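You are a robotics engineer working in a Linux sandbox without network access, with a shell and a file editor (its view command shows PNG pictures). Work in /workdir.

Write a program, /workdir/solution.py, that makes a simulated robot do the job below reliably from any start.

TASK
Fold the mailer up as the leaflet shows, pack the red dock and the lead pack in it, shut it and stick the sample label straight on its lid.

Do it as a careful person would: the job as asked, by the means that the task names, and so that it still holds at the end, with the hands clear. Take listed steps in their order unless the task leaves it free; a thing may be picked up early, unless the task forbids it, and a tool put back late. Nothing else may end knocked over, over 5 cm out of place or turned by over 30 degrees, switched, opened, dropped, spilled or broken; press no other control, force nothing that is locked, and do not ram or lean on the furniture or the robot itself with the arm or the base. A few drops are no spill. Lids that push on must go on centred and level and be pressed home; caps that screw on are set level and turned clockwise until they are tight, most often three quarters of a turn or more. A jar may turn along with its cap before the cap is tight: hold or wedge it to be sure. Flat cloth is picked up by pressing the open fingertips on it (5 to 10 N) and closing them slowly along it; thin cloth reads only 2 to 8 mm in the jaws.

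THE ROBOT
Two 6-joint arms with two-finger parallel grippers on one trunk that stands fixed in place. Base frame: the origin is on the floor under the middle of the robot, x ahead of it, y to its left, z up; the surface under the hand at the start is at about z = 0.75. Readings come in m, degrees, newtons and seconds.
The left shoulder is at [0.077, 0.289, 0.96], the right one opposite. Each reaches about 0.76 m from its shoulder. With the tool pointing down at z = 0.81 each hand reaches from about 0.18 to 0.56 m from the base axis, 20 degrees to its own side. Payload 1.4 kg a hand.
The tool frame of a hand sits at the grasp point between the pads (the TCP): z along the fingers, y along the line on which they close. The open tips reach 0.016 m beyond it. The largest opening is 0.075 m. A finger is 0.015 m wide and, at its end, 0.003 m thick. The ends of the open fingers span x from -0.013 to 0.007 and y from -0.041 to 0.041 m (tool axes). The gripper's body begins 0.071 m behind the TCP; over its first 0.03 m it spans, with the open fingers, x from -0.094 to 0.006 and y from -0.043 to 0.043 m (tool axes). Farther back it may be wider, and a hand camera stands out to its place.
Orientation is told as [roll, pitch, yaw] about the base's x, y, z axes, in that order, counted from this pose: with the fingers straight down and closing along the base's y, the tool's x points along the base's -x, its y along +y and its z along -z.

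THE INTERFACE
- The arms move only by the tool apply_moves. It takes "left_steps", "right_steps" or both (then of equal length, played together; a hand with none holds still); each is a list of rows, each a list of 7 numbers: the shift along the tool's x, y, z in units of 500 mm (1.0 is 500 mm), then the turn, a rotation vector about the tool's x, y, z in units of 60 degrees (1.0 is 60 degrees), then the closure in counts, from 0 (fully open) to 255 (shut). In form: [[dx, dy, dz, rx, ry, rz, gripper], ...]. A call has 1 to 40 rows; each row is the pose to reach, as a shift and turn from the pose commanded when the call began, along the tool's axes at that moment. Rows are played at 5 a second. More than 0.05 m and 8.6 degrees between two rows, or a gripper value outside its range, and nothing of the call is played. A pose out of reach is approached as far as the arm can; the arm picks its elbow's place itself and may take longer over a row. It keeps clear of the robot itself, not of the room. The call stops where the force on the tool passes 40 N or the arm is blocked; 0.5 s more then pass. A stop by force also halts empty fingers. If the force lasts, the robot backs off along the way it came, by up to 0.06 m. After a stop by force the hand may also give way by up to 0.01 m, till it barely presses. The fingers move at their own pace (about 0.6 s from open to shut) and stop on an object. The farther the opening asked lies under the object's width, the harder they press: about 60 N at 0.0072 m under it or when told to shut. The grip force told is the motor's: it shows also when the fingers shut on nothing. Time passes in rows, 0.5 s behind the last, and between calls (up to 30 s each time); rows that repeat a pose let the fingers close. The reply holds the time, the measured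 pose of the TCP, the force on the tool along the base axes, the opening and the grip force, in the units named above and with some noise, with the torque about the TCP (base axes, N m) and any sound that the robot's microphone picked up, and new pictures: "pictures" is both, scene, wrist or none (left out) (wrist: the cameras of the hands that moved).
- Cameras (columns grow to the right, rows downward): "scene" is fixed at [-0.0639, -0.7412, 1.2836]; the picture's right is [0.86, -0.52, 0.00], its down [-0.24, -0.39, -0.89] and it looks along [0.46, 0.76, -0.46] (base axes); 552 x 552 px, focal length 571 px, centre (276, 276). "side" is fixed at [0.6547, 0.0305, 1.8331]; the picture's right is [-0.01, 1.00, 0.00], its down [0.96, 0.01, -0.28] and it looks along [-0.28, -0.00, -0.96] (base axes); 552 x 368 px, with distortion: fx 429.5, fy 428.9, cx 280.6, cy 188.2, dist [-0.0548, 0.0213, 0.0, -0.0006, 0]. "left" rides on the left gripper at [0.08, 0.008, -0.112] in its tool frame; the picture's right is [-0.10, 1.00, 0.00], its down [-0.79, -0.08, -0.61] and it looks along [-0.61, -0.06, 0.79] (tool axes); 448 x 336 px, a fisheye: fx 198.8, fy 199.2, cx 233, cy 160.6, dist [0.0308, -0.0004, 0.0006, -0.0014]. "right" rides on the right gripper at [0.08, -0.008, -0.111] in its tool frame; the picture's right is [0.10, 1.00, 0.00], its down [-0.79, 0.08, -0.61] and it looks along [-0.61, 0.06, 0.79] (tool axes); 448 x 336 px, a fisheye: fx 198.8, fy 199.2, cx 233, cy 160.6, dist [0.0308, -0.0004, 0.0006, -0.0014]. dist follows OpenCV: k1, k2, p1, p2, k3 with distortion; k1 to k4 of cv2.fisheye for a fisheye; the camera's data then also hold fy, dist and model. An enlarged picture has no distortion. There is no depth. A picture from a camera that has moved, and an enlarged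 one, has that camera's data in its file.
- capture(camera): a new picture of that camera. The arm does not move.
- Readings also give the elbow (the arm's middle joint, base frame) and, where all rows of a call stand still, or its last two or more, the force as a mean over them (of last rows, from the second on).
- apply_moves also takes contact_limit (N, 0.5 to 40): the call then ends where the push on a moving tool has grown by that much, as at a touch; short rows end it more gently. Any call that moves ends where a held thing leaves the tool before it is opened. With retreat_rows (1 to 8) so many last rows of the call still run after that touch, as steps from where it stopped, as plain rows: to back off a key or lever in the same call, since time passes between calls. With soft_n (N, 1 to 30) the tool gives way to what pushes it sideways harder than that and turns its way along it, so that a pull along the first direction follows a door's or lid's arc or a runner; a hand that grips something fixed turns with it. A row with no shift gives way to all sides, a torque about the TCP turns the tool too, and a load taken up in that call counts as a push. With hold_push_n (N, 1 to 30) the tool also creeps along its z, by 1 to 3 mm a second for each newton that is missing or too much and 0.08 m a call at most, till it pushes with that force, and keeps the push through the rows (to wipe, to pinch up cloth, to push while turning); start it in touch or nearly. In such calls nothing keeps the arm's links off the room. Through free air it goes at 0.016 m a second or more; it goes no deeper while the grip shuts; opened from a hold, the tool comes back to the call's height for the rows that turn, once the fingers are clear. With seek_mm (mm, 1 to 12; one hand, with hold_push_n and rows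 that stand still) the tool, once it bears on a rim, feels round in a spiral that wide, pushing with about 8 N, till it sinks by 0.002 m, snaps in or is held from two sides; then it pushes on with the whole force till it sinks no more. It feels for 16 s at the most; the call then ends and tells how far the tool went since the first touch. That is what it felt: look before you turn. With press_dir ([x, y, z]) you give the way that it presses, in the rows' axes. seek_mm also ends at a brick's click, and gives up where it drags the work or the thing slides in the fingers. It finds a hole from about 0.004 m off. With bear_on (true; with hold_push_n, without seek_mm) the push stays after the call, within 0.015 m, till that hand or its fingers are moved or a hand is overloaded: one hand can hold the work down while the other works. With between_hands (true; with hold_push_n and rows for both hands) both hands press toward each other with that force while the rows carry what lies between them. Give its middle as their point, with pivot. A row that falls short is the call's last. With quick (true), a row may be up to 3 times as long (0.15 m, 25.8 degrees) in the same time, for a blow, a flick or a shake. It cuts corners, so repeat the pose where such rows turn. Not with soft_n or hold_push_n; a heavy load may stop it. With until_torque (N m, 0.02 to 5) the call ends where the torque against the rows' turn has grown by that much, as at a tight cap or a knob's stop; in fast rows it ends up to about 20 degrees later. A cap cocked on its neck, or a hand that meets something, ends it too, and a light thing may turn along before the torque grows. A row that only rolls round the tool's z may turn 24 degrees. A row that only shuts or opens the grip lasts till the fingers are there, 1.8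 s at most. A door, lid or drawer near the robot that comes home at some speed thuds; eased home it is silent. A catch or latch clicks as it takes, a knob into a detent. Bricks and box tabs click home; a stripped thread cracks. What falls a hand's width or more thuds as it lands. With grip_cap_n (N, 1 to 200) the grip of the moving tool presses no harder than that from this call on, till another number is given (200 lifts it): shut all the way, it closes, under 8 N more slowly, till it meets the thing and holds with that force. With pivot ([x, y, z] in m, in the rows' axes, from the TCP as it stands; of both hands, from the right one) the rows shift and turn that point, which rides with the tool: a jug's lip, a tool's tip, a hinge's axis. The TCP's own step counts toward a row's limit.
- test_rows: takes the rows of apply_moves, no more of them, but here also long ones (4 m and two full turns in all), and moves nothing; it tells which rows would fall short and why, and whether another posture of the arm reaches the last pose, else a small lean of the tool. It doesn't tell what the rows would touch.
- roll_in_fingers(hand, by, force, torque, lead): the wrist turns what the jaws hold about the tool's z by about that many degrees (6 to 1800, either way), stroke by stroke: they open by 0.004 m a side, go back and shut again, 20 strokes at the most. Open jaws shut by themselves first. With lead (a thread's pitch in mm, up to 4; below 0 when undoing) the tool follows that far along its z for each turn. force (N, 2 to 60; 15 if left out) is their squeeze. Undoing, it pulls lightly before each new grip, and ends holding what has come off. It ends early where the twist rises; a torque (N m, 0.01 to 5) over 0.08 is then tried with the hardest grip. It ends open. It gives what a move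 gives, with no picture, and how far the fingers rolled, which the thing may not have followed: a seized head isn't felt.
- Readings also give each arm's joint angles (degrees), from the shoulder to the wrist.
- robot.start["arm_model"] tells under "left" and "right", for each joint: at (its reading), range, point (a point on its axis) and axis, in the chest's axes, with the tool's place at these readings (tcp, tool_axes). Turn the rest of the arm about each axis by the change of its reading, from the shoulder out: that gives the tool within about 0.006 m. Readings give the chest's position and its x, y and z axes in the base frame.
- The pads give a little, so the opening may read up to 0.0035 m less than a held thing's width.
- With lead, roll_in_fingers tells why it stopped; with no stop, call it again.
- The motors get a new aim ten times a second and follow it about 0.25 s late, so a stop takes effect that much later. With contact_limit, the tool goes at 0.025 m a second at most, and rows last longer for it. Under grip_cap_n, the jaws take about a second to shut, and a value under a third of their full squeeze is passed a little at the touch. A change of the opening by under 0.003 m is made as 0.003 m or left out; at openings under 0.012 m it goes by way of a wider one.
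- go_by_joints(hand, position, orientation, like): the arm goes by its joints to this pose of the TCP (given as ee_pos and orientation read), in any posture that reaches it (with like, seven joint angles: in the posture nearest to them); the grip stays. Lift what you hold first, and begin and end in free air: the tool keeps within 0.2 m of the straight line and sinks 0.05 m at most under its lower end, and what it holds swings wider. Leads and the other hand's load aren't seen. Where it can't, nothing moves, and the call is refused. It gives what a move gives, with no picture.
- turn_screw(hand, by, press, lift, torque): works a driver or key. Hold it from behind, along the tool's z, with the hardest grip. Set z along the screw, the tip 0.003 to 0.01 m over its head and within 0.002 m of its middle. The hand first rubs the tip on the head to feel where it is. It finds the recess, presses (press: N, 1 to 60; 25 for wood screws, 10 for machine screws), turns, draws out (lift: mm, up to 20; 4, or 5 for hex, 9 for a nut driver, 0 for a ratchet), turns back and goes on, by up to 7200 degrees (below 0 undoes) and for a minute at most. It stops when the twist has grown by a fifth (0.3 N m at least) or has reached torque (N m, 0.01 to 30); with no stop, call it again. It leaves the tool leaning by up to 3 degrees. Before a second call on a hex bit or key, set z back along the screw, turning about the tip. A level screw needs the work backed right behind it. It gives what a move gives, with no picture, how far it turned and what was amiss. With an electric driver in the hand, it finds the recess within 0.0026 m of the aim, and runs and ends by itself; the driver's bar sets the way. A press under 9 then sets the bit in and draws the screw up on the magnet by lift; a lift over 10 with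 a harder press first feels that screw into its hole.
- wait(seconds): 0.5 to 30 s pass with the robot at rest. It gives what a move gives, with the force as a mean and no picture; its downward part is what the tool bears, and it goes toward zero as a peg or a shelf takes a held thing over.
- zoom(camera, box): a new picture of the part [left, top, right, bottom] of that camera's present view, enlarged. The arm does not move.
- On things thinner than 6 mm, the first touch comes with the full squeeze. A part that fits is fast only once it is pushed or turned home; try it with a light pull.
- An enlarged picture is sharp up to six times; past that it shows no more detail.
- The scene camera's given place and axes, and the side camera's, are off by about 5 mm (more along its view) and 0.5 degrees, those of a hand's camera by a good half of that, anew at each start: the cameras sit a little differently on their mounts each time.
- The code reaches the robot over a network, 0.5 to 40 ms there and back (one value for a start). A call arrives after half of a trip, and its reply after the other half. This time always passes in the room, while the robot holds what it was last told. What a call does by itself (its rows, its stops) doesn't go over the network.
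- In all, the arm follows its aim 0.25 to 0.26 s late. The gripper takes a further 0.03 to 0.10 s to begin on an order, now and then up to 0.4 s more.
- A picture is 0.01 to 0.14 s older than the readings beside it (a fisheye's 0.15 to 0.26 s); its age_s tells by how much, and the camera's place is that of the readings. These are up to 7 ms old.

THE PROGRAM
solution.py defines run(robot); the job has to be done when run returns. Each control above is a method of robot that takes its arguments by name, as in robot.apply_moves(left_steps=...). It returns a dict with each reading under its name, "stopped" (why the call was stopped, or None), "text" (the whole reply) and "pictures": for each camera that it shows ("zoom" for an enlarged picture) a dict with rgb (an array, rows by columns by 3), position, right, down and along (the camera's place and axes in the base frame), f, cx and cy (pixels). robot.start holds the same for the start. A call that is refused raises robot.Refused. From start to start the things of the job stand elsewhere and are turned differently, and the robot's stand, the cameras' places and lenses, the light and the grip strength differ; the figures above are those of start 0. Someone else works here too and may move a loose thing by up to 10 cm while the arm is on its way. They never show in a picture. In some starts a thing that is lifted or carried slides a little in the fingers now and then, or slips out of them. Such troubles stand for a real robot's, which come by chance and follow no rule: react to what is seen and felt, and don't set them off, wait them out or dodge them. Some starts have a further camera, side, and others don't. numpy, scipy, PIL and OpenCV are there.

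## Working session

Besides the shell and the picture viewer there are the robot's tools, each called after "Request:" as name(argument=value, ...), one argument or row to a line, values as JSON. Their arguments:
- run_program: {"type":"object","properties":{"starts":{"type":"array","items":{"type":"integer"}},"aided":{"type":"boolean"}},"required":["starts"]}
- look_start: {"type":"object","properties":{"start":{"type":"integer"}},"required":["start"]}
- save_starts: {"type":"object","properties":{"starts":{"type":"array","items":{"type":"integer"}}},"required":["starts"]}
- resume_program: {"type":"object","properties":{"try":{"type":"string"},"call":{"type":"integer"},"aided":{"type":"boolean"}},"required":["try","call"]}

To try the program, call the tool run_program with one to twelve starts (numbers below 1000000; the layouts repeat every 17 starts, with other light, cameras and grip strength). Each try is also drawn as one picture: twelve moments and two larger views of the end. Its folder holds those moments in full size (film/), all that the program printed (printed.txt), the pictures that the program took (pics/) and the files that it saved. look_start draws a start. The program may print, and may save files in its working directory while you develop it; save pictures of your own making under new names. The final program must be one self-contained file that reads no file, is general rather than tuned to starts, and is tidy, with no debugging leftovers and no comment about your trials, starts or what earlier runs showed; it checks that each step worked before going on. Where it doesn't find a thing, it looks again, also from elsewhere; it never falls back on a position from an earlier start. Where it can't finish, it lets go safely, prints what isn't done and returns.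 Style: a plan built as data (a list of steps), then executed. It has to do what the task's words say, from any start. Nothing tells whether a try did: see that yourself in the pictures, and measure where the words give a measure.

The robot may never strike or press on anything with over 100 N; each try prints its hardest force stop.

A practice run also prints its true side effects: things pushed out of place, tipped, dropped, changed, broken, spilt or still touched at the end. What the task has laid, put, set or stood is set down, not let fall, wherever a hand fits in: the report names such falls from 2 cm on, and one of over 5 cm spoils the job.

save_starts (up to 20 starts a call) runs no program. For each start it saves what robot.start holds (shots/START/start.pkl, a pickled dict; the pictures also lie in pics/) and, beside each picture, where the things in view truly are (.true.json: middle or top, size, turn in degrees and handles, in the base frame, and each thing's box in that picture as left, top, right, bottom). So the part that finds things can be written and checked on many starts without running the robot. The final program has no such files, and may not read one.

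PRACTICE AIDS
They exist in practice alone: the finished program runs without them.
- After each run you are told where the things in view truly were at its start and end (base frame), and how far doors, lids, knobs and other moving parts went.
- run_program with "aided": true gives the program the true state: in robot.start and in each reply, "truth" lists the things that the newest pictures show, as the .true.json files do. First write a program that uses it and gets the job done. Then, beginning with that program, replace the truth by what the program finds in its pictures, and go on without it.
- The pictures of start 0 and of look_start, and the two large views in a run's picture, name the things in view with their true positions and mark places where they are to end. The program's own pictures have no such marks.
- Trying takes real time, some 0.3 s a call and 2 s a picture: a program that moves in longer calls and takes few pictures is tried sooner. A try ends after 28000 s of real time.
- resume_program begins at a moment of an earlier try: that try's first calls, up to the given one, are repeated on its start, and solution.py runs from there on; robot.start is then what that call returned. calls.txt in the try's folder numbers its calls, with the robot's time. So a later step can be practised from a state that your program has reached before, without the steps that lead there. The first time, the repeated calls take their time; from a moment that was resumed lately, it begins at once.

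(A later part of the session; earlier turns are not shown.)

```bash
cd /workdir && cat src/i_fold.py
```

```text
# ---------------------------------------------------------------- folding
HOLD_N, SCOOP_GAP = 22.0, 0.05
ANY_WAY = np.diag([25.0, 25.0, 55.0])


def panel_pose(room, panel, folds=None):
    return panel_poses(np.eye(4), {**room.folds, **(folds or {})})[panel]


def sprung(folds, kept=0.5):
    """The folds once the hand has let go."""
    return {name: np.sign(a) * np.clip(abs(a) - 22, 0, kept * abs(a)) for name, a in folds.items()}


def at_ease(arm, frame, point, lean=0.45):
    """Axes, in that frame, of a hand that points down and away from its shoulder."""
    outward = unit((apply(frame, point) - CHAIN[arm.hand][0][0]) * [1, 1, 0]) @ frame[:3, :3]
    return pointing(lean * outward - EZ, -outward)


def holding(rig, centre=(0, 0), play=(12, 20), force=HOLD_N):
    """The other hand's shut fingertips press the flat card on the bench during a stroke; centre's y counts toward that hand."""
    def hold(stroke):
        arm, states = rig.other(stroke.arm), [k['folds'] for k in stroke.keys]
        point = mm(centre[0], arm.s * centre[1], 1.6)
        tips = dict(point=point, axes=at_ease(arm, rig.room.M, point))
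        parts = ([key(back=0.07, **tips), key(back=0.008, step=0.014, **tips)],
                 [key(push=-1.5 * EZ, step=0.002, **tips), key(push=-force * EZ, **tips)],
                 [key(push=-force * EZ, folds=folds, **tips) for folds in states[stroke.works:stroke.leaves][::-2][:3]],
                 [key(push=-1.5 * EZ, folds=states[-1], **tips), key(back=0.07, step=0.015, folds=states[-1], **tips)])
        return Stroke(arm, rig.room.M, parts, (ANY_WAY, ()), ('bench',), [mm(play[0], 0, 0), mm(0, play[1], 0)])
    return hold


def perform(rig, strokes, holds, dwell=0, finish=None):
    """One hand holds the mailer down while the other plays the best of the strokes."""
    stroke, hold = plan_pair(rig.room, strokes, holds)
    arm, tight = stroke.arm, max(stroke.tight, hold.tight)
    if make_room(rig, strokes, tight):
        return
    if tight > 0.9:
        why(stroke, rig.room, Sweep(hold.bodies())), why(hold, rig.room, Sweep(stroke.bodies()))  # DEV
        raise NoRoom('there is no room for both hands')
    rig.room.worked, rig.room.carried = stroke.keys[-1]['folds'], 0
    rig.clear_way(arm, hold.bodies())
    hold.come(rig)
    hold.meet(rig)
    stroke.begin(rig)
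    if stroke.work(rig):
        if dwell:
            rig.wait(dwell)
        if finish:
            finish(stroke, hold)
        stroke.leave(rig)
    else:
        draw_back(rig, arm)
    rig.flush()
    rig.room.folds.update(rig.room.worked)
    hold.leave(rig)


def draw_back(rig, arm):
    rig.move(arm, arm.goal, max(arm.opening, 0.02))
    rig.rise(arm)
    arm.at_work = False


def play_alone(rig, stroke, dwell=0):
    log('   plan', stroke.arm.hand, round(stroke.tight, 2), stroke.x.round(1))  # DEV
    rig.clear_way(rig.other(stroke.arm), stroke.bodies())
    stroke.begin(rig)
    rig.room.worked = {name: a for name, a in stroke.keys[-1]['folds'].items() if name != 'floor'}
    stroke.work(rig)
    if dwell:
        rig.wait(dwell)
    stroke.leave(rig)
    rig.room.folds.update(rig.room.worked)


def perform_alone(rig, strokes, dwell=0):
    stroke = best_of(strokes, rig.room)
    if not make_room(rig, strokes, stroke.tight):
        play_alone(rig, stroke, dwell)
        rig.room.carried = 0


def scooping(arm, room, panel, edge, inward, moments, slide=()):
    """One pad meets a panel's edge and carries it up, with the other finger over the card.

    A moment gives the folds, how far the edge has climbed the pad, and the push along the card and across it."""
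    along, foot, strokes = np.cross(EZ, inward), edge * [1, 1, 0], []
    start = apply(panel_pose(room, panel), foot)
    gained = np.clip(start[2], 0, 0.01)
    start, down = start - gained * EZ, (-2.0 if start[2] < 0.012 else 0.0) * EZ
    for s in (1, -1):
        axes = pointing(np.tan(np.radians(4)) * inward - EZ, s * along)
        pad, before, work = dict(axes=axes, opening=SCOOP_GAP, finger=-np.sign(axes[:, 1] @ inward), half=PAD), start - 0.008 * inward, []
        for folds, climb, push, lift in moments:
            T = panel_pose(room, panel, folds)
            point, share = apply(T, foot) - max(climb / 1000, gained) * EZ, np.clip(2 * T[:3, 2] @ inward - 0.8, 0, 1)
            work.append(key(point, push=T[:3, :3] @ (push * inward + lift * EZ), folds=folds, share=share, ways=T[:3, 2], **pad))
        after = dict(pad, point=apply(panel_pose(room, panel, sprung(folds)), foot) - 0.012 * inward, share=share, folds=sprung(folds))
        parts = ([key(before, back=0.045, **pad), key(before + 0.008 * EZ, step=0.012, **pad)],
                 [key(before, push=down, step=0.002, feel=[EZ] * bool(down.any()), **pad),
                  key(start, push=moments[0][2] * inward + down, step=0.003, feel=[EX, EY], **pad)],
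                 work, [key(back=-0.004, **after), key(back=0.03, step=0.014, **after)])
        strokes.append(Stroke(arm, room.M, parts, ([15 * inward], [20 * inward, 12 * along, 8 * EZ]), ('bench', panel), slide, 0.04))
        strokes[-1].price[0] = 0.03 + 0.3 * (gained < 0.003)
    return strokes


def arc(creases, rest, peak, lift):
    """The moments of a scoop about creases that bend together. A flat panel is only kinked: friction alone carries its edge."""
    if rest < 2.8:
        return [(dict.fromkeys(creases, a), 0, 3.0 + 0.085 * lift * a, lift * a / 20) for a in (6, 13, 20, 27)]
    angles = [a for a in (14, 25, 40, 56, 72, 90) if rest + 4 < a < peak - 6] + [peak]
    return [(dict.fromkeys(creases, a), np.interp(a, [45, 90], [0, 10]), np.interp(a, [25, 60], [1.2 + lift, 0]),
             lift * min(1, (a - rest) / 26)) for a in angles]


def kinked_wings(rig):
    """The arms on whose side the wing has a kink, else both."""
    return [arm for arm in rig.arms.values() if rig.room.folds['wing ' + arm.hand] > 2.8] or list(rig.arms.values())


def scoop_wing(rig, arms, peak=70):
    room = rig.room
    strokes = [stroke for arm in arms for wing in ['wing ' + arm.hand] for stroke in
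               scooping(arm, room, wing, mm(174, arm.s * 128.1, 0), -arm.s * EY, arc([wing], room.folds[wing], peak, 1.7), [mm(3, 0, 0)])]
    perform(rig, strokes, holding(rig, (155, 15)))


def raise_front(rig, peak=90):
    """Where the front edge is out of reach, a wing is lifted first, as a handle to move the blank by."""
    room = rig.room
    moments = arc(['front'], room.folds['front'], peak, 2.8)
    strokes = [stroke for arm in rig.arms.values()
               for stroke in scooping(arm, room, 'front', mm(-LID_X, arm.s * 36, 0), EX, moments, [mm(0, 8, 0)])]
    try:
        perform(rig, strokes, holding(rig, (12, 0)))
    except NoRoom:
        scoop_wing(rig, kinked_wings(rig))


def lift_wing(rig):
    """Lifts the wing on the side that has more room for raising the back wall."""
    room, choices = rig.room, []
    if room.wing_arm and not room.carried:
        return scoop_wing(rig, [rig.arms[room.wing_arm]])
    for arm in kinked_wings(rig):
        later = copy.copy(room)
        later.folds = {**room.folds, 'wing ' + arm.hand: 36}
        strokes = back_strokes(arm, later)
        M, lowest, staying = best_place(later, strokes, best_of(strokes, later).tight)
        better = lowest + 2 + 3 * room.carried < staying and room.carried < 2
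        choices.append((lowest + 2 if better else staying, better, M, arm))
    _, better, M, arm = min(choices, key=lambda choice: choice[0])
    if better:
        carry(rig, M)
    else:
        room.wing_arm = arm.hand
        scoop_wing(rig, [arm])


def kink_side(rig, side):
    room, s, creases = rig.room, SIDE[side], ['top ' + side, 'inner ' + side]
    moments = [(dict(zip(creases, folds)), 0, push, lift) for folds, push, lift in [((6, 6), 4.2, 0.6), ((13, 13), 5.6, 1.1), ((15, 24), 6.2, 1.4), ((14, 40), 5.5, 1.2)]]
    strokes = [stroke for x in (-24, 24) for stroke in
               scooping(rig.arms[side], room, creases[1], mm(x, s * 211.6, 0), -s * EY, moments, [mm(3, 0, 0)])]
    perform(rig, strokes, holding(rig, (0, 15), (5, 20)))


def pinching(arm, room, panel, point, inward, moments, turn, ending=None, first=None, opening=0.024):
    """The pads take a panel by its faces, from its edge, and lead it through the moments (folds, push, way).

    They meet it as if it had the first folds, and lead it on through the folds of the ending before they let go."""
    if ending is None:
        rest = sprung(moments[-1][0], 0.58)
        ending = [{name: (a + rest[name]) / 2 for name, a in moments[-1][0].items()}, rest]
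    strokes, after, fingers = [], {panel: room.folds[panel], **ending[-1]}, rot(EZ, turn) @ inward
    for s in (1, -1):
        def at(state, **more):
            return key(point, pointing(fingers, s * np.cross(EZ, fingers)), half=NO_PUSH, toward=inward, moved=panel_pose(room, panel, state), **more)
        parts = ([at(first, opening=opening, back=back) for back in (0.06, 0.0)],
                 [at(first, folds=first, feel=feel) for feel in ((), (), (), np.eye(3))],
                 [at(folds, folds=folds, push=push * way, ways=way) for folds, push, way in moments],
                 [at(folds, folds=folds) for folds in ending] + [at(after, folds=after, opening=0.024, back=back, step=0.01) for back in (0.0, 0.0, 0.06)])
        strokes.append(Stroke(arm, room.M, parts, ([12 * EZ], ()), (panel,), (), 0.06))
    return strokes


def back_strokes(arm, room, peak=151, lid=-97):
    angles = [a for a in (8, 25, 50, 75, 98, 120, 138) if room.folds['back'] + 4 < a < peak - 6] + [peak]
    moments = [({'back': a, 'lid': min(room.folds['lid'], np.interp(a, [20, peak], [0, lid]))}, np.interp(a, [0, 45], [0, 4.5]), rot(-EY, a) @ EZ)
               for a in angles]
    return pinching(arm, room, 'wing ' + arm.hand, mm(170, arm.s * 102, 0.8), -arm.s * EY, moments, 25 * arm.s)


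def raise_back(rig):
    """A lifted wing is the handle that leads the lid, and with it the back wall."""
    arm = max(rig.arms.values(), key=lambda arm: rig.room.folds['wing ' + arm.hand])
    perform(rig, back_strokes(arm, rig.room), holding(rig, (-28, 20), (4, 20)), dwell=16)


def on_face(room, panel, spot, folds):
    """The part of a key that puts the fingers against a panel's outer face."""
    T = panel_pose(room, panel, folds)
    return dict(point=apply(T, spot), toward=T[:3, 2], against=PANEL_SLABS[list(PANELS).index(panel)] @ inv(T))


def pressing(arm, room, panel, spot, peak, force, axes, slide=(), reach=0.07, freedom=1.0, lead=15):
    """The shut fingers, turned like axes(angle), push a standing panel at spot(angle) round its crease, to the peak angle and back."""
    rest = room.folds[panel]
    after = {panel: max(rest, 0.58 * peak)}

    def at(angle, **more):
        return key(axes=axes(angle), share=np.clip((angle - rest) / (peak - rest), 0, 1), **on_face(room, panel, spot(angle), {panel: angle}), **more)
    work = []
    for angle in np.linspace(rest, peak, int((peak - rest) / 22) + 2)[1:]:
        way = panel_pose(room, panel, {panel: angle})[:3, 2]
        work.append(at(angle, folds={panel: angle}, push=force * np.interp(angle - rest, [0, 20, 100], [0, 0.5, 1]) * way, ways=way))
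    clear = after[panel] - 22
    parts = ([at(rest - lead, back=0.07), at(rest - lead, back=0.035, step=0.014), at(rest - lead, step=0.01)], [], work,
             [at(a, folds={panel: max(a, after[panel])}, step=0.01) for a in np.linspace(peak, clear, 4)[1:]]
             + [at(clear, folds=after, back=0.06, step=0.014)])
    return Stroke(arm, room.M, parts, (freedom * ANY_WAY, 0.5 * ANY_WAY), (panel,), slide, reach)


def overfold_front(rig, peak=147):
    room = rig.room
    strokes = [pressing(arm, room, 'front', lambda _: mm(-101, arm.s * 38, 0), peak, 3.6, lambda _: at_ease(arm, room.M, mm(-60, 0, 0), 0.6), [mm(0, 8, 0)])
               for arm in rig.arms.values()]
    perform(rig, strokes, holding(rig, (32, 0), (4, 28), 14), dwell=15)


def fold_ear(rig, end, side, peak=152):
    """The ear is pushed low down and with the very tips, which leaves its wall standing."""
    room, s, arm, ear = rig.room, SIDE[side], rig.arms[side], end + ' ear ' + side
    strokes = []

    def spot(angle):
        return mm(65 if end == 'back' else -65, s * np.interp(angle, [-20, 20], [118, 112]), 0)
    for swing in (-1, 0, 1):
        def axes(angle):
            fingers, toward = unit([0.2, -s * np.interp(angle, [20, 110], [0.9 if end == 'back' else 0.4, 0.3]), -1]), panel_pose(room, ear, {ear: angle})[:3, 2]
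            fingers += max(0, np.interp(angle, [0, 60], [0.1, 0.42]) - fingers @ toward) * toward
            return pointing(fingers, rot(EZ, swing * np.interp(angle, [30, 140], [20, 70])) @ -EX)
        strokes.append(pressing(arm, room, ear, spot, peak, 1.4, axes, reach=0.025, freedom=0.5, lead=11))
    perform(rig, strokes, holding(rig, (0, 30), (5, 15), 14), dwell=8)


def righting(arm, room, end):
    """Pressing an ear down on the floor stands its wall upright."""
    ear, spot, strokes = end + ' ear ' + arm.hand, mm(112 if end == 'back' else -112, arm.s * 95, 0.8), []
    for camera in (EY, -EY):
        def at(angle, **more):
            axes = pointing(at_ease(arm, room.M, spot * [0.3, 0.8, 0], 0.25)[:, 2], camera)
            return key(apply(panel_pose(room, ear, {end: angle}), spot), axes, half=NO_PUSH, folds={end: angle}, **more)
        parts = ([at(room.folds[end], back=0.045), at(room.folds[end], back=0.01)], [], [at(92, push=-3 * EZ, step=0.003)],
                 [at(85), at(85, back=0.045)])
        strokes.append(Stroke(arm, room.M, parts, ([12 * EX, 8 * EY, 20 * EZ], ()), (ear,)))
    return strokes


def right_wall(rig, end):
    perform_alone(rig, [stroke for arm in rig.arms.values() for stroke in righting(arm, rig.room, end)])


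def from_above(room, panel, spot, camera, lean, folds=None):
    """The part of a key that puts a standing panel between the pads, leaning in its plane."""
    T = panel_pose(room, panel, folds)
    along = unit(np.cross(EZ, T[:3, 2]))
    along *= np.sign(along @ camera)
    return dict(point=apply(T, spot), axes=pointing(along * (along @ lean) - unit(EZ - T[2, 2] * T[:3, 2]), along), half=NO_PUSH, folds=folds)


def handles(rig):
    """The raised panels that a hand can move the mailer by."""
    return [(arm, panel, spot) for arm in rig.arms.values()
            for panel, spot, least in (('front', mm(-96, arm.s * 28, 0.8), 35), ('wing ' + arm.hand, mm(170, arm.s * 104, 0.8), 26))
            if rig.room.folds[panel] > least and (panel == 'front' or rig.room.folds['back'] < 10)]


def carry(rig, M):
    """Slides the mailer to another place, or as far toward it as a hand reaches."""
    room = rig.room
    room.carried += 1
    for share in (1, 0.6, 0.3):
        moves, strokes = blend(np.eye(4), inv(room.M) @ M, [share / 2, share]), []
        for arm, panel, spot in handles(rig):
            crease = PANELS[panel][2]
            for camera in (crease, -crease):
                pads = from_above(room, panel, spot, camera, at_ease(arm, room.M, spot, 0.3)[:, 2])
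                there = dict(pads, moved=moves[-1], folds={'floor': moves[-1]})
                parts = ([key(opening=0.024, back=back, **pads) for back in (0.06, 0.0)], [key(**pads)] * 4,
                         [key(**dict(pads, moved=D, folds={'floor': D})) for D in moves],
                         [key(opening=0.024, back=back, step=0.01, **there) for back in (0.0, 0.0, 0.06)])
                strokes.append(Stroke(arm, room.M, parts, ([15 * panel_pose(room, panel)[:3, 2]], ()), (panel,), reach=0.04))
        if (stroke := best_of(strokes, room)).tight < 0.85:
            break
    play_alone(rig, stroke)
    room.M = room.M @ moves[-1]


def place(X):
    """Places for the mailer round the one where both hands work at ease."""
    return flat_pose(0.375 + 0.04 * X[..., 0], 0.05 * X[..., 1], 8 * X[..., 2])


def best_place(room, strokes, tight):
    """Where the mailer lies free and one of the strokes has room: that place, its cost, and the cost of staying so tight."""
    rim = placed_edges(all_poses(np.eye(4), room.folds), slice(None, None, 3))[0]
    here = np.array([(room.M[0, 3] - 0.375) / 0.04, room.M[1, 3] / 0.05, yaw_of(room.M) / 8])
    fixtures = np.array([SHELF, *(slab for name, slab in room.things.items() if name not in room.packed)])

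    def from_things(X):
        return slab_distances(fixtures, apply(place(X), rim[None])).min((0, 2))
    least = min(from_things(here[None])[0], 0.01)

    def lying(X):
        on_way = np.minimum(*(from_things(here + t * (X - here)) for t in (0.3, 0.65))) + 0.018 - least
        apart = np.min([from_things(X), on_way, room.free_bench(apply(place(X), rim[None, rim[:, 2] < 0.03])).min(1)], 0)
        return (np.maximum(0.018 - apart, 0) / 0.005) ** 2 + (X ** 2).sum(1)
    first, found = search(lying, 3, here / 2, count=20, rounds=4, spread=1.5)[1], []
    for stroke in strokes:
        def cost(X):
            return lying(X[:, :3]) + 20 * stroke.tightness(X[:, 3:], room, moves=place(X) @ inv(room.M)).max(0) ** 2 + 10 * X[:, 3:] ** 2 @ stroke.price
        found.append(search(cost, 3 + stroke.size, np.r_[first, np.zeros(stroke.size)], count=24, rounds=6))
    lowest, x = min(found, key=lambda result: result[0])
    log('   place', round(lowest, 1), round(lying(here[None])[0], 1), round(tight, 2), place(x)[:2, 3], round(8 * x[2]))  # DEV
    return place(x), lowest, lying(here[None])[0] + 20 * tight ** 2


def make_room(rig, strokes, tight):
    """Moves the mailer to where the strokes are less tight. False if it lies well enough, or as well as it can."""
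    if tight < 0.6 or rig.room.carried >= 2 or not handles(rig):
        return False
    M, lowest, staying = best_place(rig.room, strokes, tight)
    if better := lowest < staying - 1.5 and max(np.divide(gap(M, rig.room.M), (0.012, 4))) > 1:
        carry(rig, M)
    return better


def side_folds(side, outer, rolled):
    top = max(12, rolled - 125)
    return {'outer ' + side: outer, 'top ' + side: top, 'inner ' + side: rolled - top}


# Rolling a side in: the outer wall, both upper creases, the fingertip's place on the inner wall,
# the hand's lean outward and toward the robot, the jaws' slack, and the push inward and upward.
ROLL = [(4, 60, 42, 32, 23, None, 0.9, 1.6), (24, 60, 42, 28, 23, None, 0.6, 1.2), (48, 60, 42, 20, 23, None, 0.3, 0.9),
        (68, 60, 42, 14, 23, 12, 0.1, 0.3), (83, 66, 41, 12, 23, 13, 0.1, -0.8), (85, 86, 40, 12, 23, 11, 0.1, -1.6),
        (87, 104, 39, 12, 25, 5, 0.5, -2.0), (90, 122, 39, 11, 28, 0, 1.5, -2.2), (90, 142, 41, 8, 31, 0, 1.8, -2.4),
        (90, 160, 45, 4, 35, 0, 1.8, -2.4), (90, 174, 50, 0, 38, 1, 1.2, -1.5)]
PALM = mm(5, 0, -76)


def rolling(arm, room, side):
    """One finger gets under the kinked side flap, lifts it and rolls it over, while the other one keeps the outer wall up.

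    Then it lays the inner wall against the ears, where the slot is, and the palm presses the tab home."""
    s, inner = SIDE[side], 'inner ' + side
    outer, rolled, inward = room.folds['outer ' + side], room.folds['top ' + side] + room.folds[inner], -s * EY

    def axes(outward, backward):
        return rot(-s * EX, outward) @ rot(-EY, backward) @ DOWN
    finger, work, rows = -s, [], [row for row in ROLL if row[0] > outer]
    if half_rolled := outer + rolled > 100:
        rows = [(outer, 0, 15, 28, 23, 22, 0, 0), (max(outer, 70), 0, 25, 20, 23, 10, 0.5, 0), (88, 90, 39, 12, 25, 3, 0.5, -1), *ROLL[7:]]
    for a, b, r, outward, backward, slack, push, lift in rows:
        folds, R, x = side_folds(side, a, np.clip(rolled + 8, b, 174)), axes(outward, backward), np.interp(backward, [23, 38], [0, 18])
        face = on_face(room, inner, mm(x, s * (INNER_Y + r), 0), folds)
        span = finger * R[:, 1] @ (face['point'] - apply(panel_pose(room, 'outer ' + side, folds), mm(x, s * TOP_Y, 0)))
        work.append(key(axes=R, opening=SHUT if slack is None else max(span, 0) + slack / 1000, finger=finger, half=PAD,
                        folds=folds, push=push * inward + lift * EZ, ways=[inward, EZ][int(a > 86):], share=1 - a / 90, **face))
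    wall = dict(axes=R, finger=finger, half=NO_PUSH, folds=dict.fromkeys(folds, 90.0))
    for z, out, down in [(15, 2.5, 0), (10, 3.5, 4), (9, 3.5, 14), (9, 3.5, 24)]:
        push = np.r_[-out * inward - down * EZ, np.cross(R @ PALM, -down * EZ)]
        work.append(key(mm(x, s * 76, z), opening=0.012, push=push, step=0.002, **wall))
    edge = apply(panel_pose(room, inner), mm(0, s * 213, 0))
    low = dict(axes=axes(30, 23), point=edge - min(edge[2], 0.019) * EZ, share=1)
    before, down = dict(low, point=low['point'] - 0.012 * inward), (-1.5 if edge[2] < 0.018 else 0.0) * EZ
    parts = [[key(back=0.06, **before), key(back=0.012, step=0.012, **before)],
             [key(push=down, step=0.005, **before), key(push=down + inward, **dict(low, point=low['point'] + 0.018 * inward))], work,
             [key(mm(x, s * y, z), opening=opening, step=0.012, **wall) for y, z, opening in [(72, 14, 0.013), (66, 22, 0.026), (66, 90, 0.026)]]]
    if half_rolled:
        parts[:2] = [dict(work[0], back=back, folds={}) for back in (0.06, 0.025)], []
    return Stroke(arm, room.M, parts, ((), [15 * EY, 3 * EX, 10 * EZ]), ('bench', 'front ear ' + side, 'back ear ' + side, *folds), (), 0.11)


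def roll_side(rig, side):
    """Where the tab does not click, the other hand stands the back or the front wall up while the palm presses again."""
    room, clicks = rig.room, rig.clicks

    def press_home(stroke, hold):
        room.folds.update(room.worked)
        for end in sorted(('back', 'front'), key=room.folds.get):
            if rig.clicks == clicks and not room.clicked:
                hold.leave(rig)
                prop = best_of(righting(hold.arm, room, end), room, Sweep(stroke.arm.bodies()))
                prop.begin(rig)
                stroke.play(rig, stroke.leaves - 3, stroke.leaves - 2)
                prop.work(rig)
                stroke.play(rig, stroke.leaves - 4, stroke.leaves)
                rig.wait(0.5)
                log('    again', end, ang(rig, *room.worked), ang(rig, *WATCH))  # DEV
                prop.leave(rig)
        if rig.clicks > clicks:
            room.clicked.add(side)
            room.folds.update({'front ear ' + side: 90.0, 'back ear ' + side: 90.0, 'front': 89.0, 'back': 89.0})
        else:
            room.worked = dict(zip(room.worked, (50, 30, 72)))
    perform(rig, [rolling(rig.arms[side], room, side)], holding(rig, (-5, 38), (12, 10), 16), 1, press_home)
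```

```bash
cd /workdir && cat src/d_blank.py src/e_room.py src/j_lid.py
```

```text
# ---------------------------------------------------------------- the mailer's die-cut (mm)
# Mailer frame: origin under the middle of the floor, x toward the lid, y to the left.
CARD = 0.0016
FLOOR_X, FLOOR_Y, EAR_Y, WING_Y = 51.0, 80.9, 78.4, 72.7
LID_X, TUCK_X, TOP_Y, INNER_Y = 114.6, 214.6, 145.0, 149.6


def both_halves(half):
    return half + [(x, -y) for x, y in half[::-1]]


def die_cut():
    """name: (parent, point on the crease, axis of the fold, outline)."""
    notch = [(-114.6 + 11 * np.cos(a), 11 * np.sin(a)) for a in np.radians([15, 50, 90])]
    ear = [(53, EAR_Y), (53, 121), (57.5, 125.1), (97, 125), (111.5, 100.3), (113, EAR_Y)]
    wing = [(117.3, WING_Y), (118.5, 82), (121.7, 90.4), (127, 99.3), (136.3, 109.5), (147, 119),
            (159.3, 128.1), (189.7, 128.1), (209.7, WING_Y)]
    cut = {
        'floor': (None, (0, 0), EY, both_halves([(-FLOOR_X, FLOOR_Y), (FLOOR_X, FLOOR_Y)])),
        'front': ('floor', (-FLOOR_X, 0), EY, both_halves(notch + [(-LID_X, EAR_Y), (-FLOOR_X, EAR_Y)])),
        'back': ('floor', (FLOOR_X, 0), -EY, both_halves([(FLOOR_X, EAR_Y), (LID_X, EAR_Y)])),
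        'lid': ('back', (LID_X, 0), -EY, both_halves([(LID_X, WING_Y), (TUCK_X, WING_Y)])),
        'tuck': ('lid', (TUCK_X, 0), -EY, both_halves([(TUCK_X, 68.4), (251, 68.4), (259.3, 66.7), (267, 61.2), (271.3, 54), (273, 46)])),
    }
    for name, s in SIDE.items():
        def side(parent, y, outline):
            return parent, (0, s * y), s * EX, [(a, s * b) for a, b in outline]
        cut['front ear ' + name] = side('front', EAR_Y, [(-x, y) for x, y in ear])
        cut['back ear ' + name] = side('back', EAR_Y, ear)
        cut['wing ' + name] = side('lid', WING_Y, wing)
        cut['outer ' + name] = side('floor', FLOOR_Y, [(-52, FLOOR_Y), (-52, TOP_Y), (52, TOP_Y), (52, FLOOR_Y)])
        cut['top ' + name] = side('outer ' + name, TOP_Y, [(-48.5, TOP_Y), (-48.3, INNER_Y), (48.3, INNER_Y), (48.5, TOP_Y)])
        cut['inner ' + name] = side('top ' + name, INNER_Y, [(-48.3, INNER_Y), (-45.3, 211.6), (-10.8, 211.6), (-7.5, 213.4),
                                                             (7.5, 213.4), (10.8, 211.6), (45.3, 211.6), (48.3, INNER_Y)])
    return {name: (parent, np.r_[mm(*at), CARD / 2], axis, np.c_[np.array(outline) / 1000, np.full(len(outline), CARD / 2)])
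            for name, (parent, at, axis, outline) in cut.items()}


PANELS = die_cut()


def panel_poses(M, folds):
    """Where each panel is, as a move of its place in the flat blank."""
    poses = {}
    for name, (parent, at, axis, _) in PANELS.items():
        poses[name] = M @ folds.get(name, np.eye(4)) if parent is None else poses[parent] @ turn_about(at, axis, folds.get(name, 0.0))
    return poses


def blank_mask(step, reach):
    n = int(round(reach / step))
    mask = np.zeros((2 * n + 1, 2 * n + 1), np.uint8)
    for _, _, _, outline in PANELS.values():
        cv2.fillPoly(mask, [np.round((outline[:, 1::-1] / step + n) * 16).astype(np.int32)], 1, shift=4)
    return mask


def edge_samples(outline, spacing):
    """Points along an outline with their directions and outward normals."""
    centre, samples = outline.mean(0), []
    for a, b in zip(outline, np.roll(outline, -1, 0)):
        length = np.linalg.norm(b - a)
        if length > 0.007:
            along = (b - a) / length
            out = np.cross(along, EZ)
            out *= np.sign(out @ (a - centre))
            n = max(1, int(length / spacing))
            samples += [(a + (b - a) * (k + 0.5) / n, along, out) for k in range(n)]
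    return np.array(samples).reshape(-1, 3, 3)


def blank_rim():
    samples = np.concatenate([edge_samples(outline, 0.005) for _, _, _, outline in PANELS.values()])
    beyond = np.round((samples[:, 0, :2] + 0.004 * samples[:, 2, :2]) / 0.001).astype(int) + 300
    return samples[blank_mask(0.001, 0.3)[beyond[:, 0], beyond[:, 1]] == 0]


RIM = blank_rim()


def find_blank(views):
    """Rough pose of the flat blank and how well it matches (1 at best)."""
    step = 0.005
    xs, ys = np.arange(-0.3, 1.2, step), np.arange(-0.9, 0.9, step)
    grid = np.stack(np.meshgrid(xs, ys, [TABLE_Z], indexing='ij'), -1)[:, :, 0]
    total, weight = np.zeros(grid.shape[:2]), np.zeros(grid.shape[:2])
    for view in views:
        uv = view.project(grid)
        rgb, seen = view.colours(uv), view.inside(uv)
        card, bench = is_card(rgb) & seen, is_bench(rgb) & seen
        total += card * 1.0 - bench
        weight += card | bench
    evidence = (total / np.maximum(weight, 1)).astype(np.float32)
    mask = blank_mask(step, 0.32).astype(np.float32)
    around = cv2.dilate(mask, cv2.getStructuringElement(cv2.MORPH_ELLIPSE, (13, 13))) - mask
    pattern, n = (mask / mask.sum() - around / around.sum()) / 2, len(mask) // 2
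    best = (-1, None)
    for yaw in range(-120, 121, 3):
        turned = cv2.warpAffine(pattern, cv2.getRotationMatrix2D((n, n), yaw, 1), pattern.shape)
        _, score, _, (j, i) = cv2.minMaxLoc(cv2.matchTemplate(evidence, turned, cv2.TM_CCORR))
        if score > best[0]:
            best = (score, flat_pose(xs[i + n], ys[j + n], yaw))
    return best[1], best[0]


def camera_from_blank(view, M, searches=(28, 20, 14, 9, 6, 4, 3)):
    """The camera's pose against the flat blank's rim, or None."""
    P, along, out = apply(M, RIM[:, 0]), RIM[:, 1] @ M[:3, :3].T, RIM[:, 2] @ M[:3, :3].T
    T = view.T.copy()
    for reach in searches:
        uv = view.project(P, T)
        normal = unit((view.project(P + 0.001 * along, T) - uv)[:, ::-1] * [-1, 1])
        normal *= np.sign(((view.project(P + 0.001 * out, T) - uv) * normal).sum(1))[:, None]
        s = np.arange(-reach - 3, reach + 3.1, 0.5)
        line = uv[:, None] + normal[:, None] * s[:, None]
        rgb = view.colours(line)
        drop = rgb[:, 5:-7, 0] - rgb[:, 7:-5, 0]
        rim = is_card(rgb[:, :-12]) & is_bench(rgb[:, 12:]) & view.inside(line[:, 6:-6], 4)
        k = np.where(rim, drop, -1).argmax(1)
        i = np.arange(len(k))
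        good = rim[i, k] & (k > 0) & (k < drop.shape[1] - 1)
        if good.sum() < 50:
            return None
        i, k, normal = i[good], k[good], normal[good]
        a, b, c = drop[i, k - 1], drop[i, k], drop[i, k + 1]
        found = uv[i] + normal * (s[k + 6] + 0.5 * np.clip(0.5 * (a - c) / (a - 2 * b + c - 1e-6), -1, 1))[:, None]

        def misfit(x):
            return ((view.project(P[i], T @ pose(rv(x[:3]), x[3:])) - found) * normal).sum(1)
        for _ in range(3):
            r = misfit(np.zeros(6))
            J = np.stack([(misfit(d) - r) / 1e-5 for d in 1e-5 * np.eye(6)], 1)
            w = 1 / (1 + (4 * r / reach) ** 2)
            x = -np.linalg.solve(J.T @ (J * w[:, None]) + np.diag([1e2] * 3 + [1e4] * 3), J.T @ (w * r))
            T = T @ pose(rv(x[:3]), x[3:])
    return T if np.median(np.abs(r)) < 0.5 else None


# ---------------------------------------------------------------- room for the arms
def slab(outline, low, high):
    """The bounding planes of a convex outline that is thick from low to high."""
    corners = cv2.convexHull(np.float32(outline)[:, :2] * 1000)
    corners = cv2.approxPolyDP(corners, 1.5, True)[:, 0] / 1000
    sides = np.insert(ConvexHull(corners).equations, 2, 0, 1)
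    return np.r_[np.resize(sides, (8, 4)), [[0, 0, 1, -high], [0, 0, -1, low]]]


def block(T, length, width, low, high):
    return slab(np.array([[1, 1], [1, -1], [-1, -1], [-1, 1]]) * [length / 2, width / 2], low, high) @ inv(T)


PANEL_SLABS = np.array([slab(outline, 0, CARD) for _, _, _, outline in PANELS.values()])
SHELF = block(np.eye(4), 0.31, 0.94, 0.0, 0.925)
BENCH_CORNER, BENCH_CELL = np.array([0.0, -0.8, TABLE_Z]), 0.008
WANTED = np.clip(0.15 * FROM_TIP, 0.002, 0.015)


def slab_distances(slabs, points):
    d = np.float32(slabs.swapaxes(0, 1).reshape(-1, 4)) @ np.float32(np.insert(points.reshape(-1, 3), 3, 1, 1).T)
    d = d.reshape(10, len(slabs), *points.shape[:-1])
    side, face = d[:8].max(0), d[8:].max(0)
    return np.hypot(np.maximum(side, 0), np.maximum(face, 0)) + np.minimum(np.maximum(side, face), 0)


class Room:
    """The mailer as it was last seen, and what else stands on the bench."""

    def __init__(self):
        self.M, self.folds, self.worked, self.tried = None, {}, {}, Counter()
        self.places, self.things, self.bench = {}, {}, None
        self.clicked, self.packed, self.carried, self.wing_arm = set(), {}, 0, None

    def free_bench(self, points):
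        return map_coordinates(self.bench, np.moveaxis((points - BENCH_CORNER) / BENCH_CELL, -1, 0)[:2], order=1, mode='nearest')

    def crowding(self, balls, folds=None, touching=(), reach=0.03, moves=None):
        """For each arm in a batch: 0 with room to spare, 1 where it touches something, more where it cuts into it.

        The last bit of the fingers may touch what is named in touching. moves shifts the mailer, for each arm anew."""
        names, slabs, near = ['bench', 'shelf', *self.things], [], balls[:, :-4]
        d = [near[None, ..., 2] - TABLE_Z - CARD, slab_distances(np.array([SHELF, *self.things.values()]), near)]
        if self.M is not None:
            for k, (name, T) in enumerate(panel_poses(self.M, {**self.folds, **(folds or {})}).items()):
                if T[2, 2] < 0.999 or abs(T[2, 3] - TABLE_Z) > 0.002:
                    names.append(name)
                    slabs.append(PANEL_SLABS[k] @ inv(T))
        if slabs:
            d.append(slab_distances(np.array(slabs), near if moves is None else apply(inv(moves), near)))
        d = np.concatenate(d) - RADII[:-4]
        for k, name in enumerate(names):
            if name in touching:
                d[k][:, FROM_TIP[:-4] < (0.015 if name == 'bench' else reach)] = 1
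        return np.maximum(1 - d.min(0) / WANTED[:-4], 0).max(1)


class Sweep:
    """The space that an arm takes up, as a grid of distances."""
    CELL, FAR = 0.008, 0.075

    def __init__(self, balls):
        balls = np.c_[balls.reshape(-1, 3), np.resize(RADII, balls.size // 3)]
        balls = balls[np.unique(np.round(balls / [0.004, 0.004, 0.004, 0.001]), axis=0, return_index=True)[1]]
        self.corner = balls[:, :3].min(0) - 0.135
        self.grid = np.full(np.ceil((balls[:, :3].max(0) + 0.135 - self.corner) / self.CELL).astype(int), self.FAR, np.float32)
        for *centre, radius in balls:
            at, n = (centre - self.corner) / self.CELL, (radius + self.FAR) / self.CELL
            window = tuple(slice(int(c - n) + 1, int(c + n) + 1) for c in at)
            x, y, z = (np.float32((np.arange(w.start, w.stop) - c) * self.CELL) ** 2 for w, c in zip(window, at))
            np.minimum(self.grid[window], np.sqrt(x[:, None, None] + y[:, None] + z) - np.float32(radius), out=self.grid[window])

    def crowding(self, balls):
        d = map_coordinates(self.grid, np.moveaxis((balls - self.corner) / self.CELL, -1, 0), order=1, cval=self.FAR)
        return np.maximum(1 - ((d - RADII).min(-1) - 0.006) / 0.02, 0)


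def strain(q):
    """0 for joints well inside their range, 1 at a stop."""
    return np.maximum(1 - joint_margin(q) / 12, 0)




# ---------------------------------------------------------------- the lid
def bend_tuck(rig, peak=138):
    """The tuck's own spring keeps the box down. Afterwards the lid is left steep enough for shutting."""
    room = rig.room
    moments = [({'tuck': a, 'lid': min(room.folds['lid'], -0.52 * a)}, np.interp(a, [0, 25, 140], [0, 1.2, 2.4]), -EZ)
               for a in np.linspace(room.folds['tuck'], peak, 7)[1:]]
    ending = [{'tuck': 116, 'lid': -52}, {'tuck': 98, 'lid': -34}, {'tuck': 82, 'lid': -17}, {'tuck': 80, 'lid': -34}]
    perform_alone(rig, [stroke for arm in rig.arms.values() for stroke in
                        pinching(arm, room, 'tuck', mm(247, arm.s * 46, 0.8), -arm.s * EY, moments, -15 * arm.s, ending)], dwell=12)


def bend_wing(rig, side, peak=86):
    room, s, wing = rig.room, SIDE[side], 'wing ' + side
    first = max(room.folds[wing], 18)
    moments = [({wing: a}, 0, panel_pose(room, 'lid')[:3, 2]) for a in np.linspace(first, peak, 4)[1:]]
    strokes = pinching(rig.arms[side], room, wing, mm(170, s * 106, 0.8), -s * EY, moments, -15 * s, None, {wing: first}, 0.056)
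    perform(rig, strokes, holding(rig, (0, 20), (10, 15), 16), dwell=3)


def crease_wing(rig, side, peak=165):
    """One fingertip pushes the wing over while the other finger passes behind the lid and backs it."""
    room, s, arm, wing, strokes = rig.room, SIDE[side], rig.arms[side], 'wing ' + side, []
    rest, lid = room.folds[wing], panel_pose(room, 'lid')
    corner = apply(lid, mm(170, s * (WING_Y + 1), 0))
    for camera in (EX, -EX):
        axes = lid[:3, :3] @ rot(s * EX, 20) @ pointing(rot(EZ, -15 * s) @ (-s * EY), camera)
        finger = np.sign(axes[:, 1] @ lid[:3, 2])

        def at(angle, r, slack, push=0.0, fold=None, **more):
            face = on_face(room, wing, mm(170, s * (WING_Y + r), 0), {wing: angle})
            span = finger * axes[:, 1] @ (face['point'] - corner)
            return key(axes=axes, opening=span + slack / 1000, push=-s * push * EY, folds={wing: fold or angle}, finger=finger, half=PAD, **face, **more)
        work = [at(a, r, slack, push, ways=EY) for a, r, slack, push in
                [(58, 42, 24, 1), (78, 41, 20, 1.8), (98, 40, 14, 2.4), (118, 38, 4, 2.6), (142, 37, 0, 2), (peak, 36, 0, 0.5)] if a > rest + 5]
        parts = ([at(min(rest - 12, 68), 42, 30, fold=rest, back=back) for back in (0.06, 0.015)], [], work,
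                 [at(125, 37, 4), at(75, 38, 16, fold=92), at(72, 38, 16, fold=92, back=0.04, step=0.014)])
        strokes.append(Stroke(arm, room.M, parts, ([12 * axes[:, 1]], ()), (wing, 'lid'), reach=0.07))
    perform(rig, strokes, holding(rig, (15, 10), (8, 15)), dwell=4)


# Shutting the lid: its angle, the tuck's, and how far the hand leans toward the robot.
SHUTTING = [(-45, 104, 20), (-25, 110, 16), (-8, 113, 12), (8, 114, 10), (24, 116, 12), (38, 119, 18), (50, 120, 23), (58, 118, 26), (65, 112, 28)]


def shutting(arm, room):
    """The open jaws ride on the lid's front corner: one fingertip keeps the tuck in, the other finger brings the lid down."""
    lid, tuck, strokes = room.folds['lid'], room.folds['tuck'], []
    for camera in (EY, -EY):
        def hand(lean):
            axes = pointing(rot(-EY, lean) @ -EZ, camera)
            return axes, np.sign(axes[0, 1])

        def astride(a, t, lean, slack=0.0, **more):
            folds, (axes, rear) = {'lid': a, 'tuck': t}, hand(lean)
            face, across = on_face(room, 'tuck', mm(TUCK_X + 38, arm.s * 20, 0), folds), rear * axes[:, 1]
            T = panel_pose(room, 'lid', folds)
            to_corner = apply(T, mm(TUCK_X, 0, 0)) - face['point']
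            span = to_corner @ across if a < lean else to_corner @ T[:3, 2] / (across @ T[:3, 2])
            return key(axes=axes, opening=min(span + slack, OPEN), finger=-rear, half=PAD, **{'folds': folds, **face, **more})

        def on_lid(a, x, lean, opening, push, **more):
            folds, (axes, rear) = {'lid': a, 'tuck': np.interp(a, [65, 90], [108, 90])}, hand(lean)
            T = panel_pose(room, 'lid', folds)
            return key(apply(T, mm(x, arm.s * 20, 0)), axes, opening, -push * EZ, folds, rear, NO_PUSH, **more)
        first = np.interp(lid, *np.array(SHUTTING).T[::2])
        work = [astride(a, t, lean, push=-2 * EZ) for a, t, lean in [(lid + 3, 108, first)] + SHUTTING if a > lid + 2]
        work += [on_lid(73, 178, 32, 0.062, 3, ways=EZ), on_lid(82, 186, 33, 0.06, 4, ways=EZ)]
        work += [on_lid(90, 194, 33, 0.055, push, step=0.004) for push in (5, 12)]
        parts = ([astride(lid, tuck - 12, first, 0.014, back=back, folds={}) for back in (0.04, 0.008)], [], work,
                 [on_lid(90, 194, 33, 0.055, 0, back=back) for back in (0.0, 0.07)])
        strokes.append(Stroke(arm, room.M, parts, ([12 * EX], ()), ('lid', 'tuck', 'front'), [mm(0, 8, 0)], 0.06))
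    return strokes


def shut_lid(rig):
    perform_alone(rig, [stroke for arm in rig.arms.values() for stroke in shutting(arm, rig.room)], dwell=2)
```

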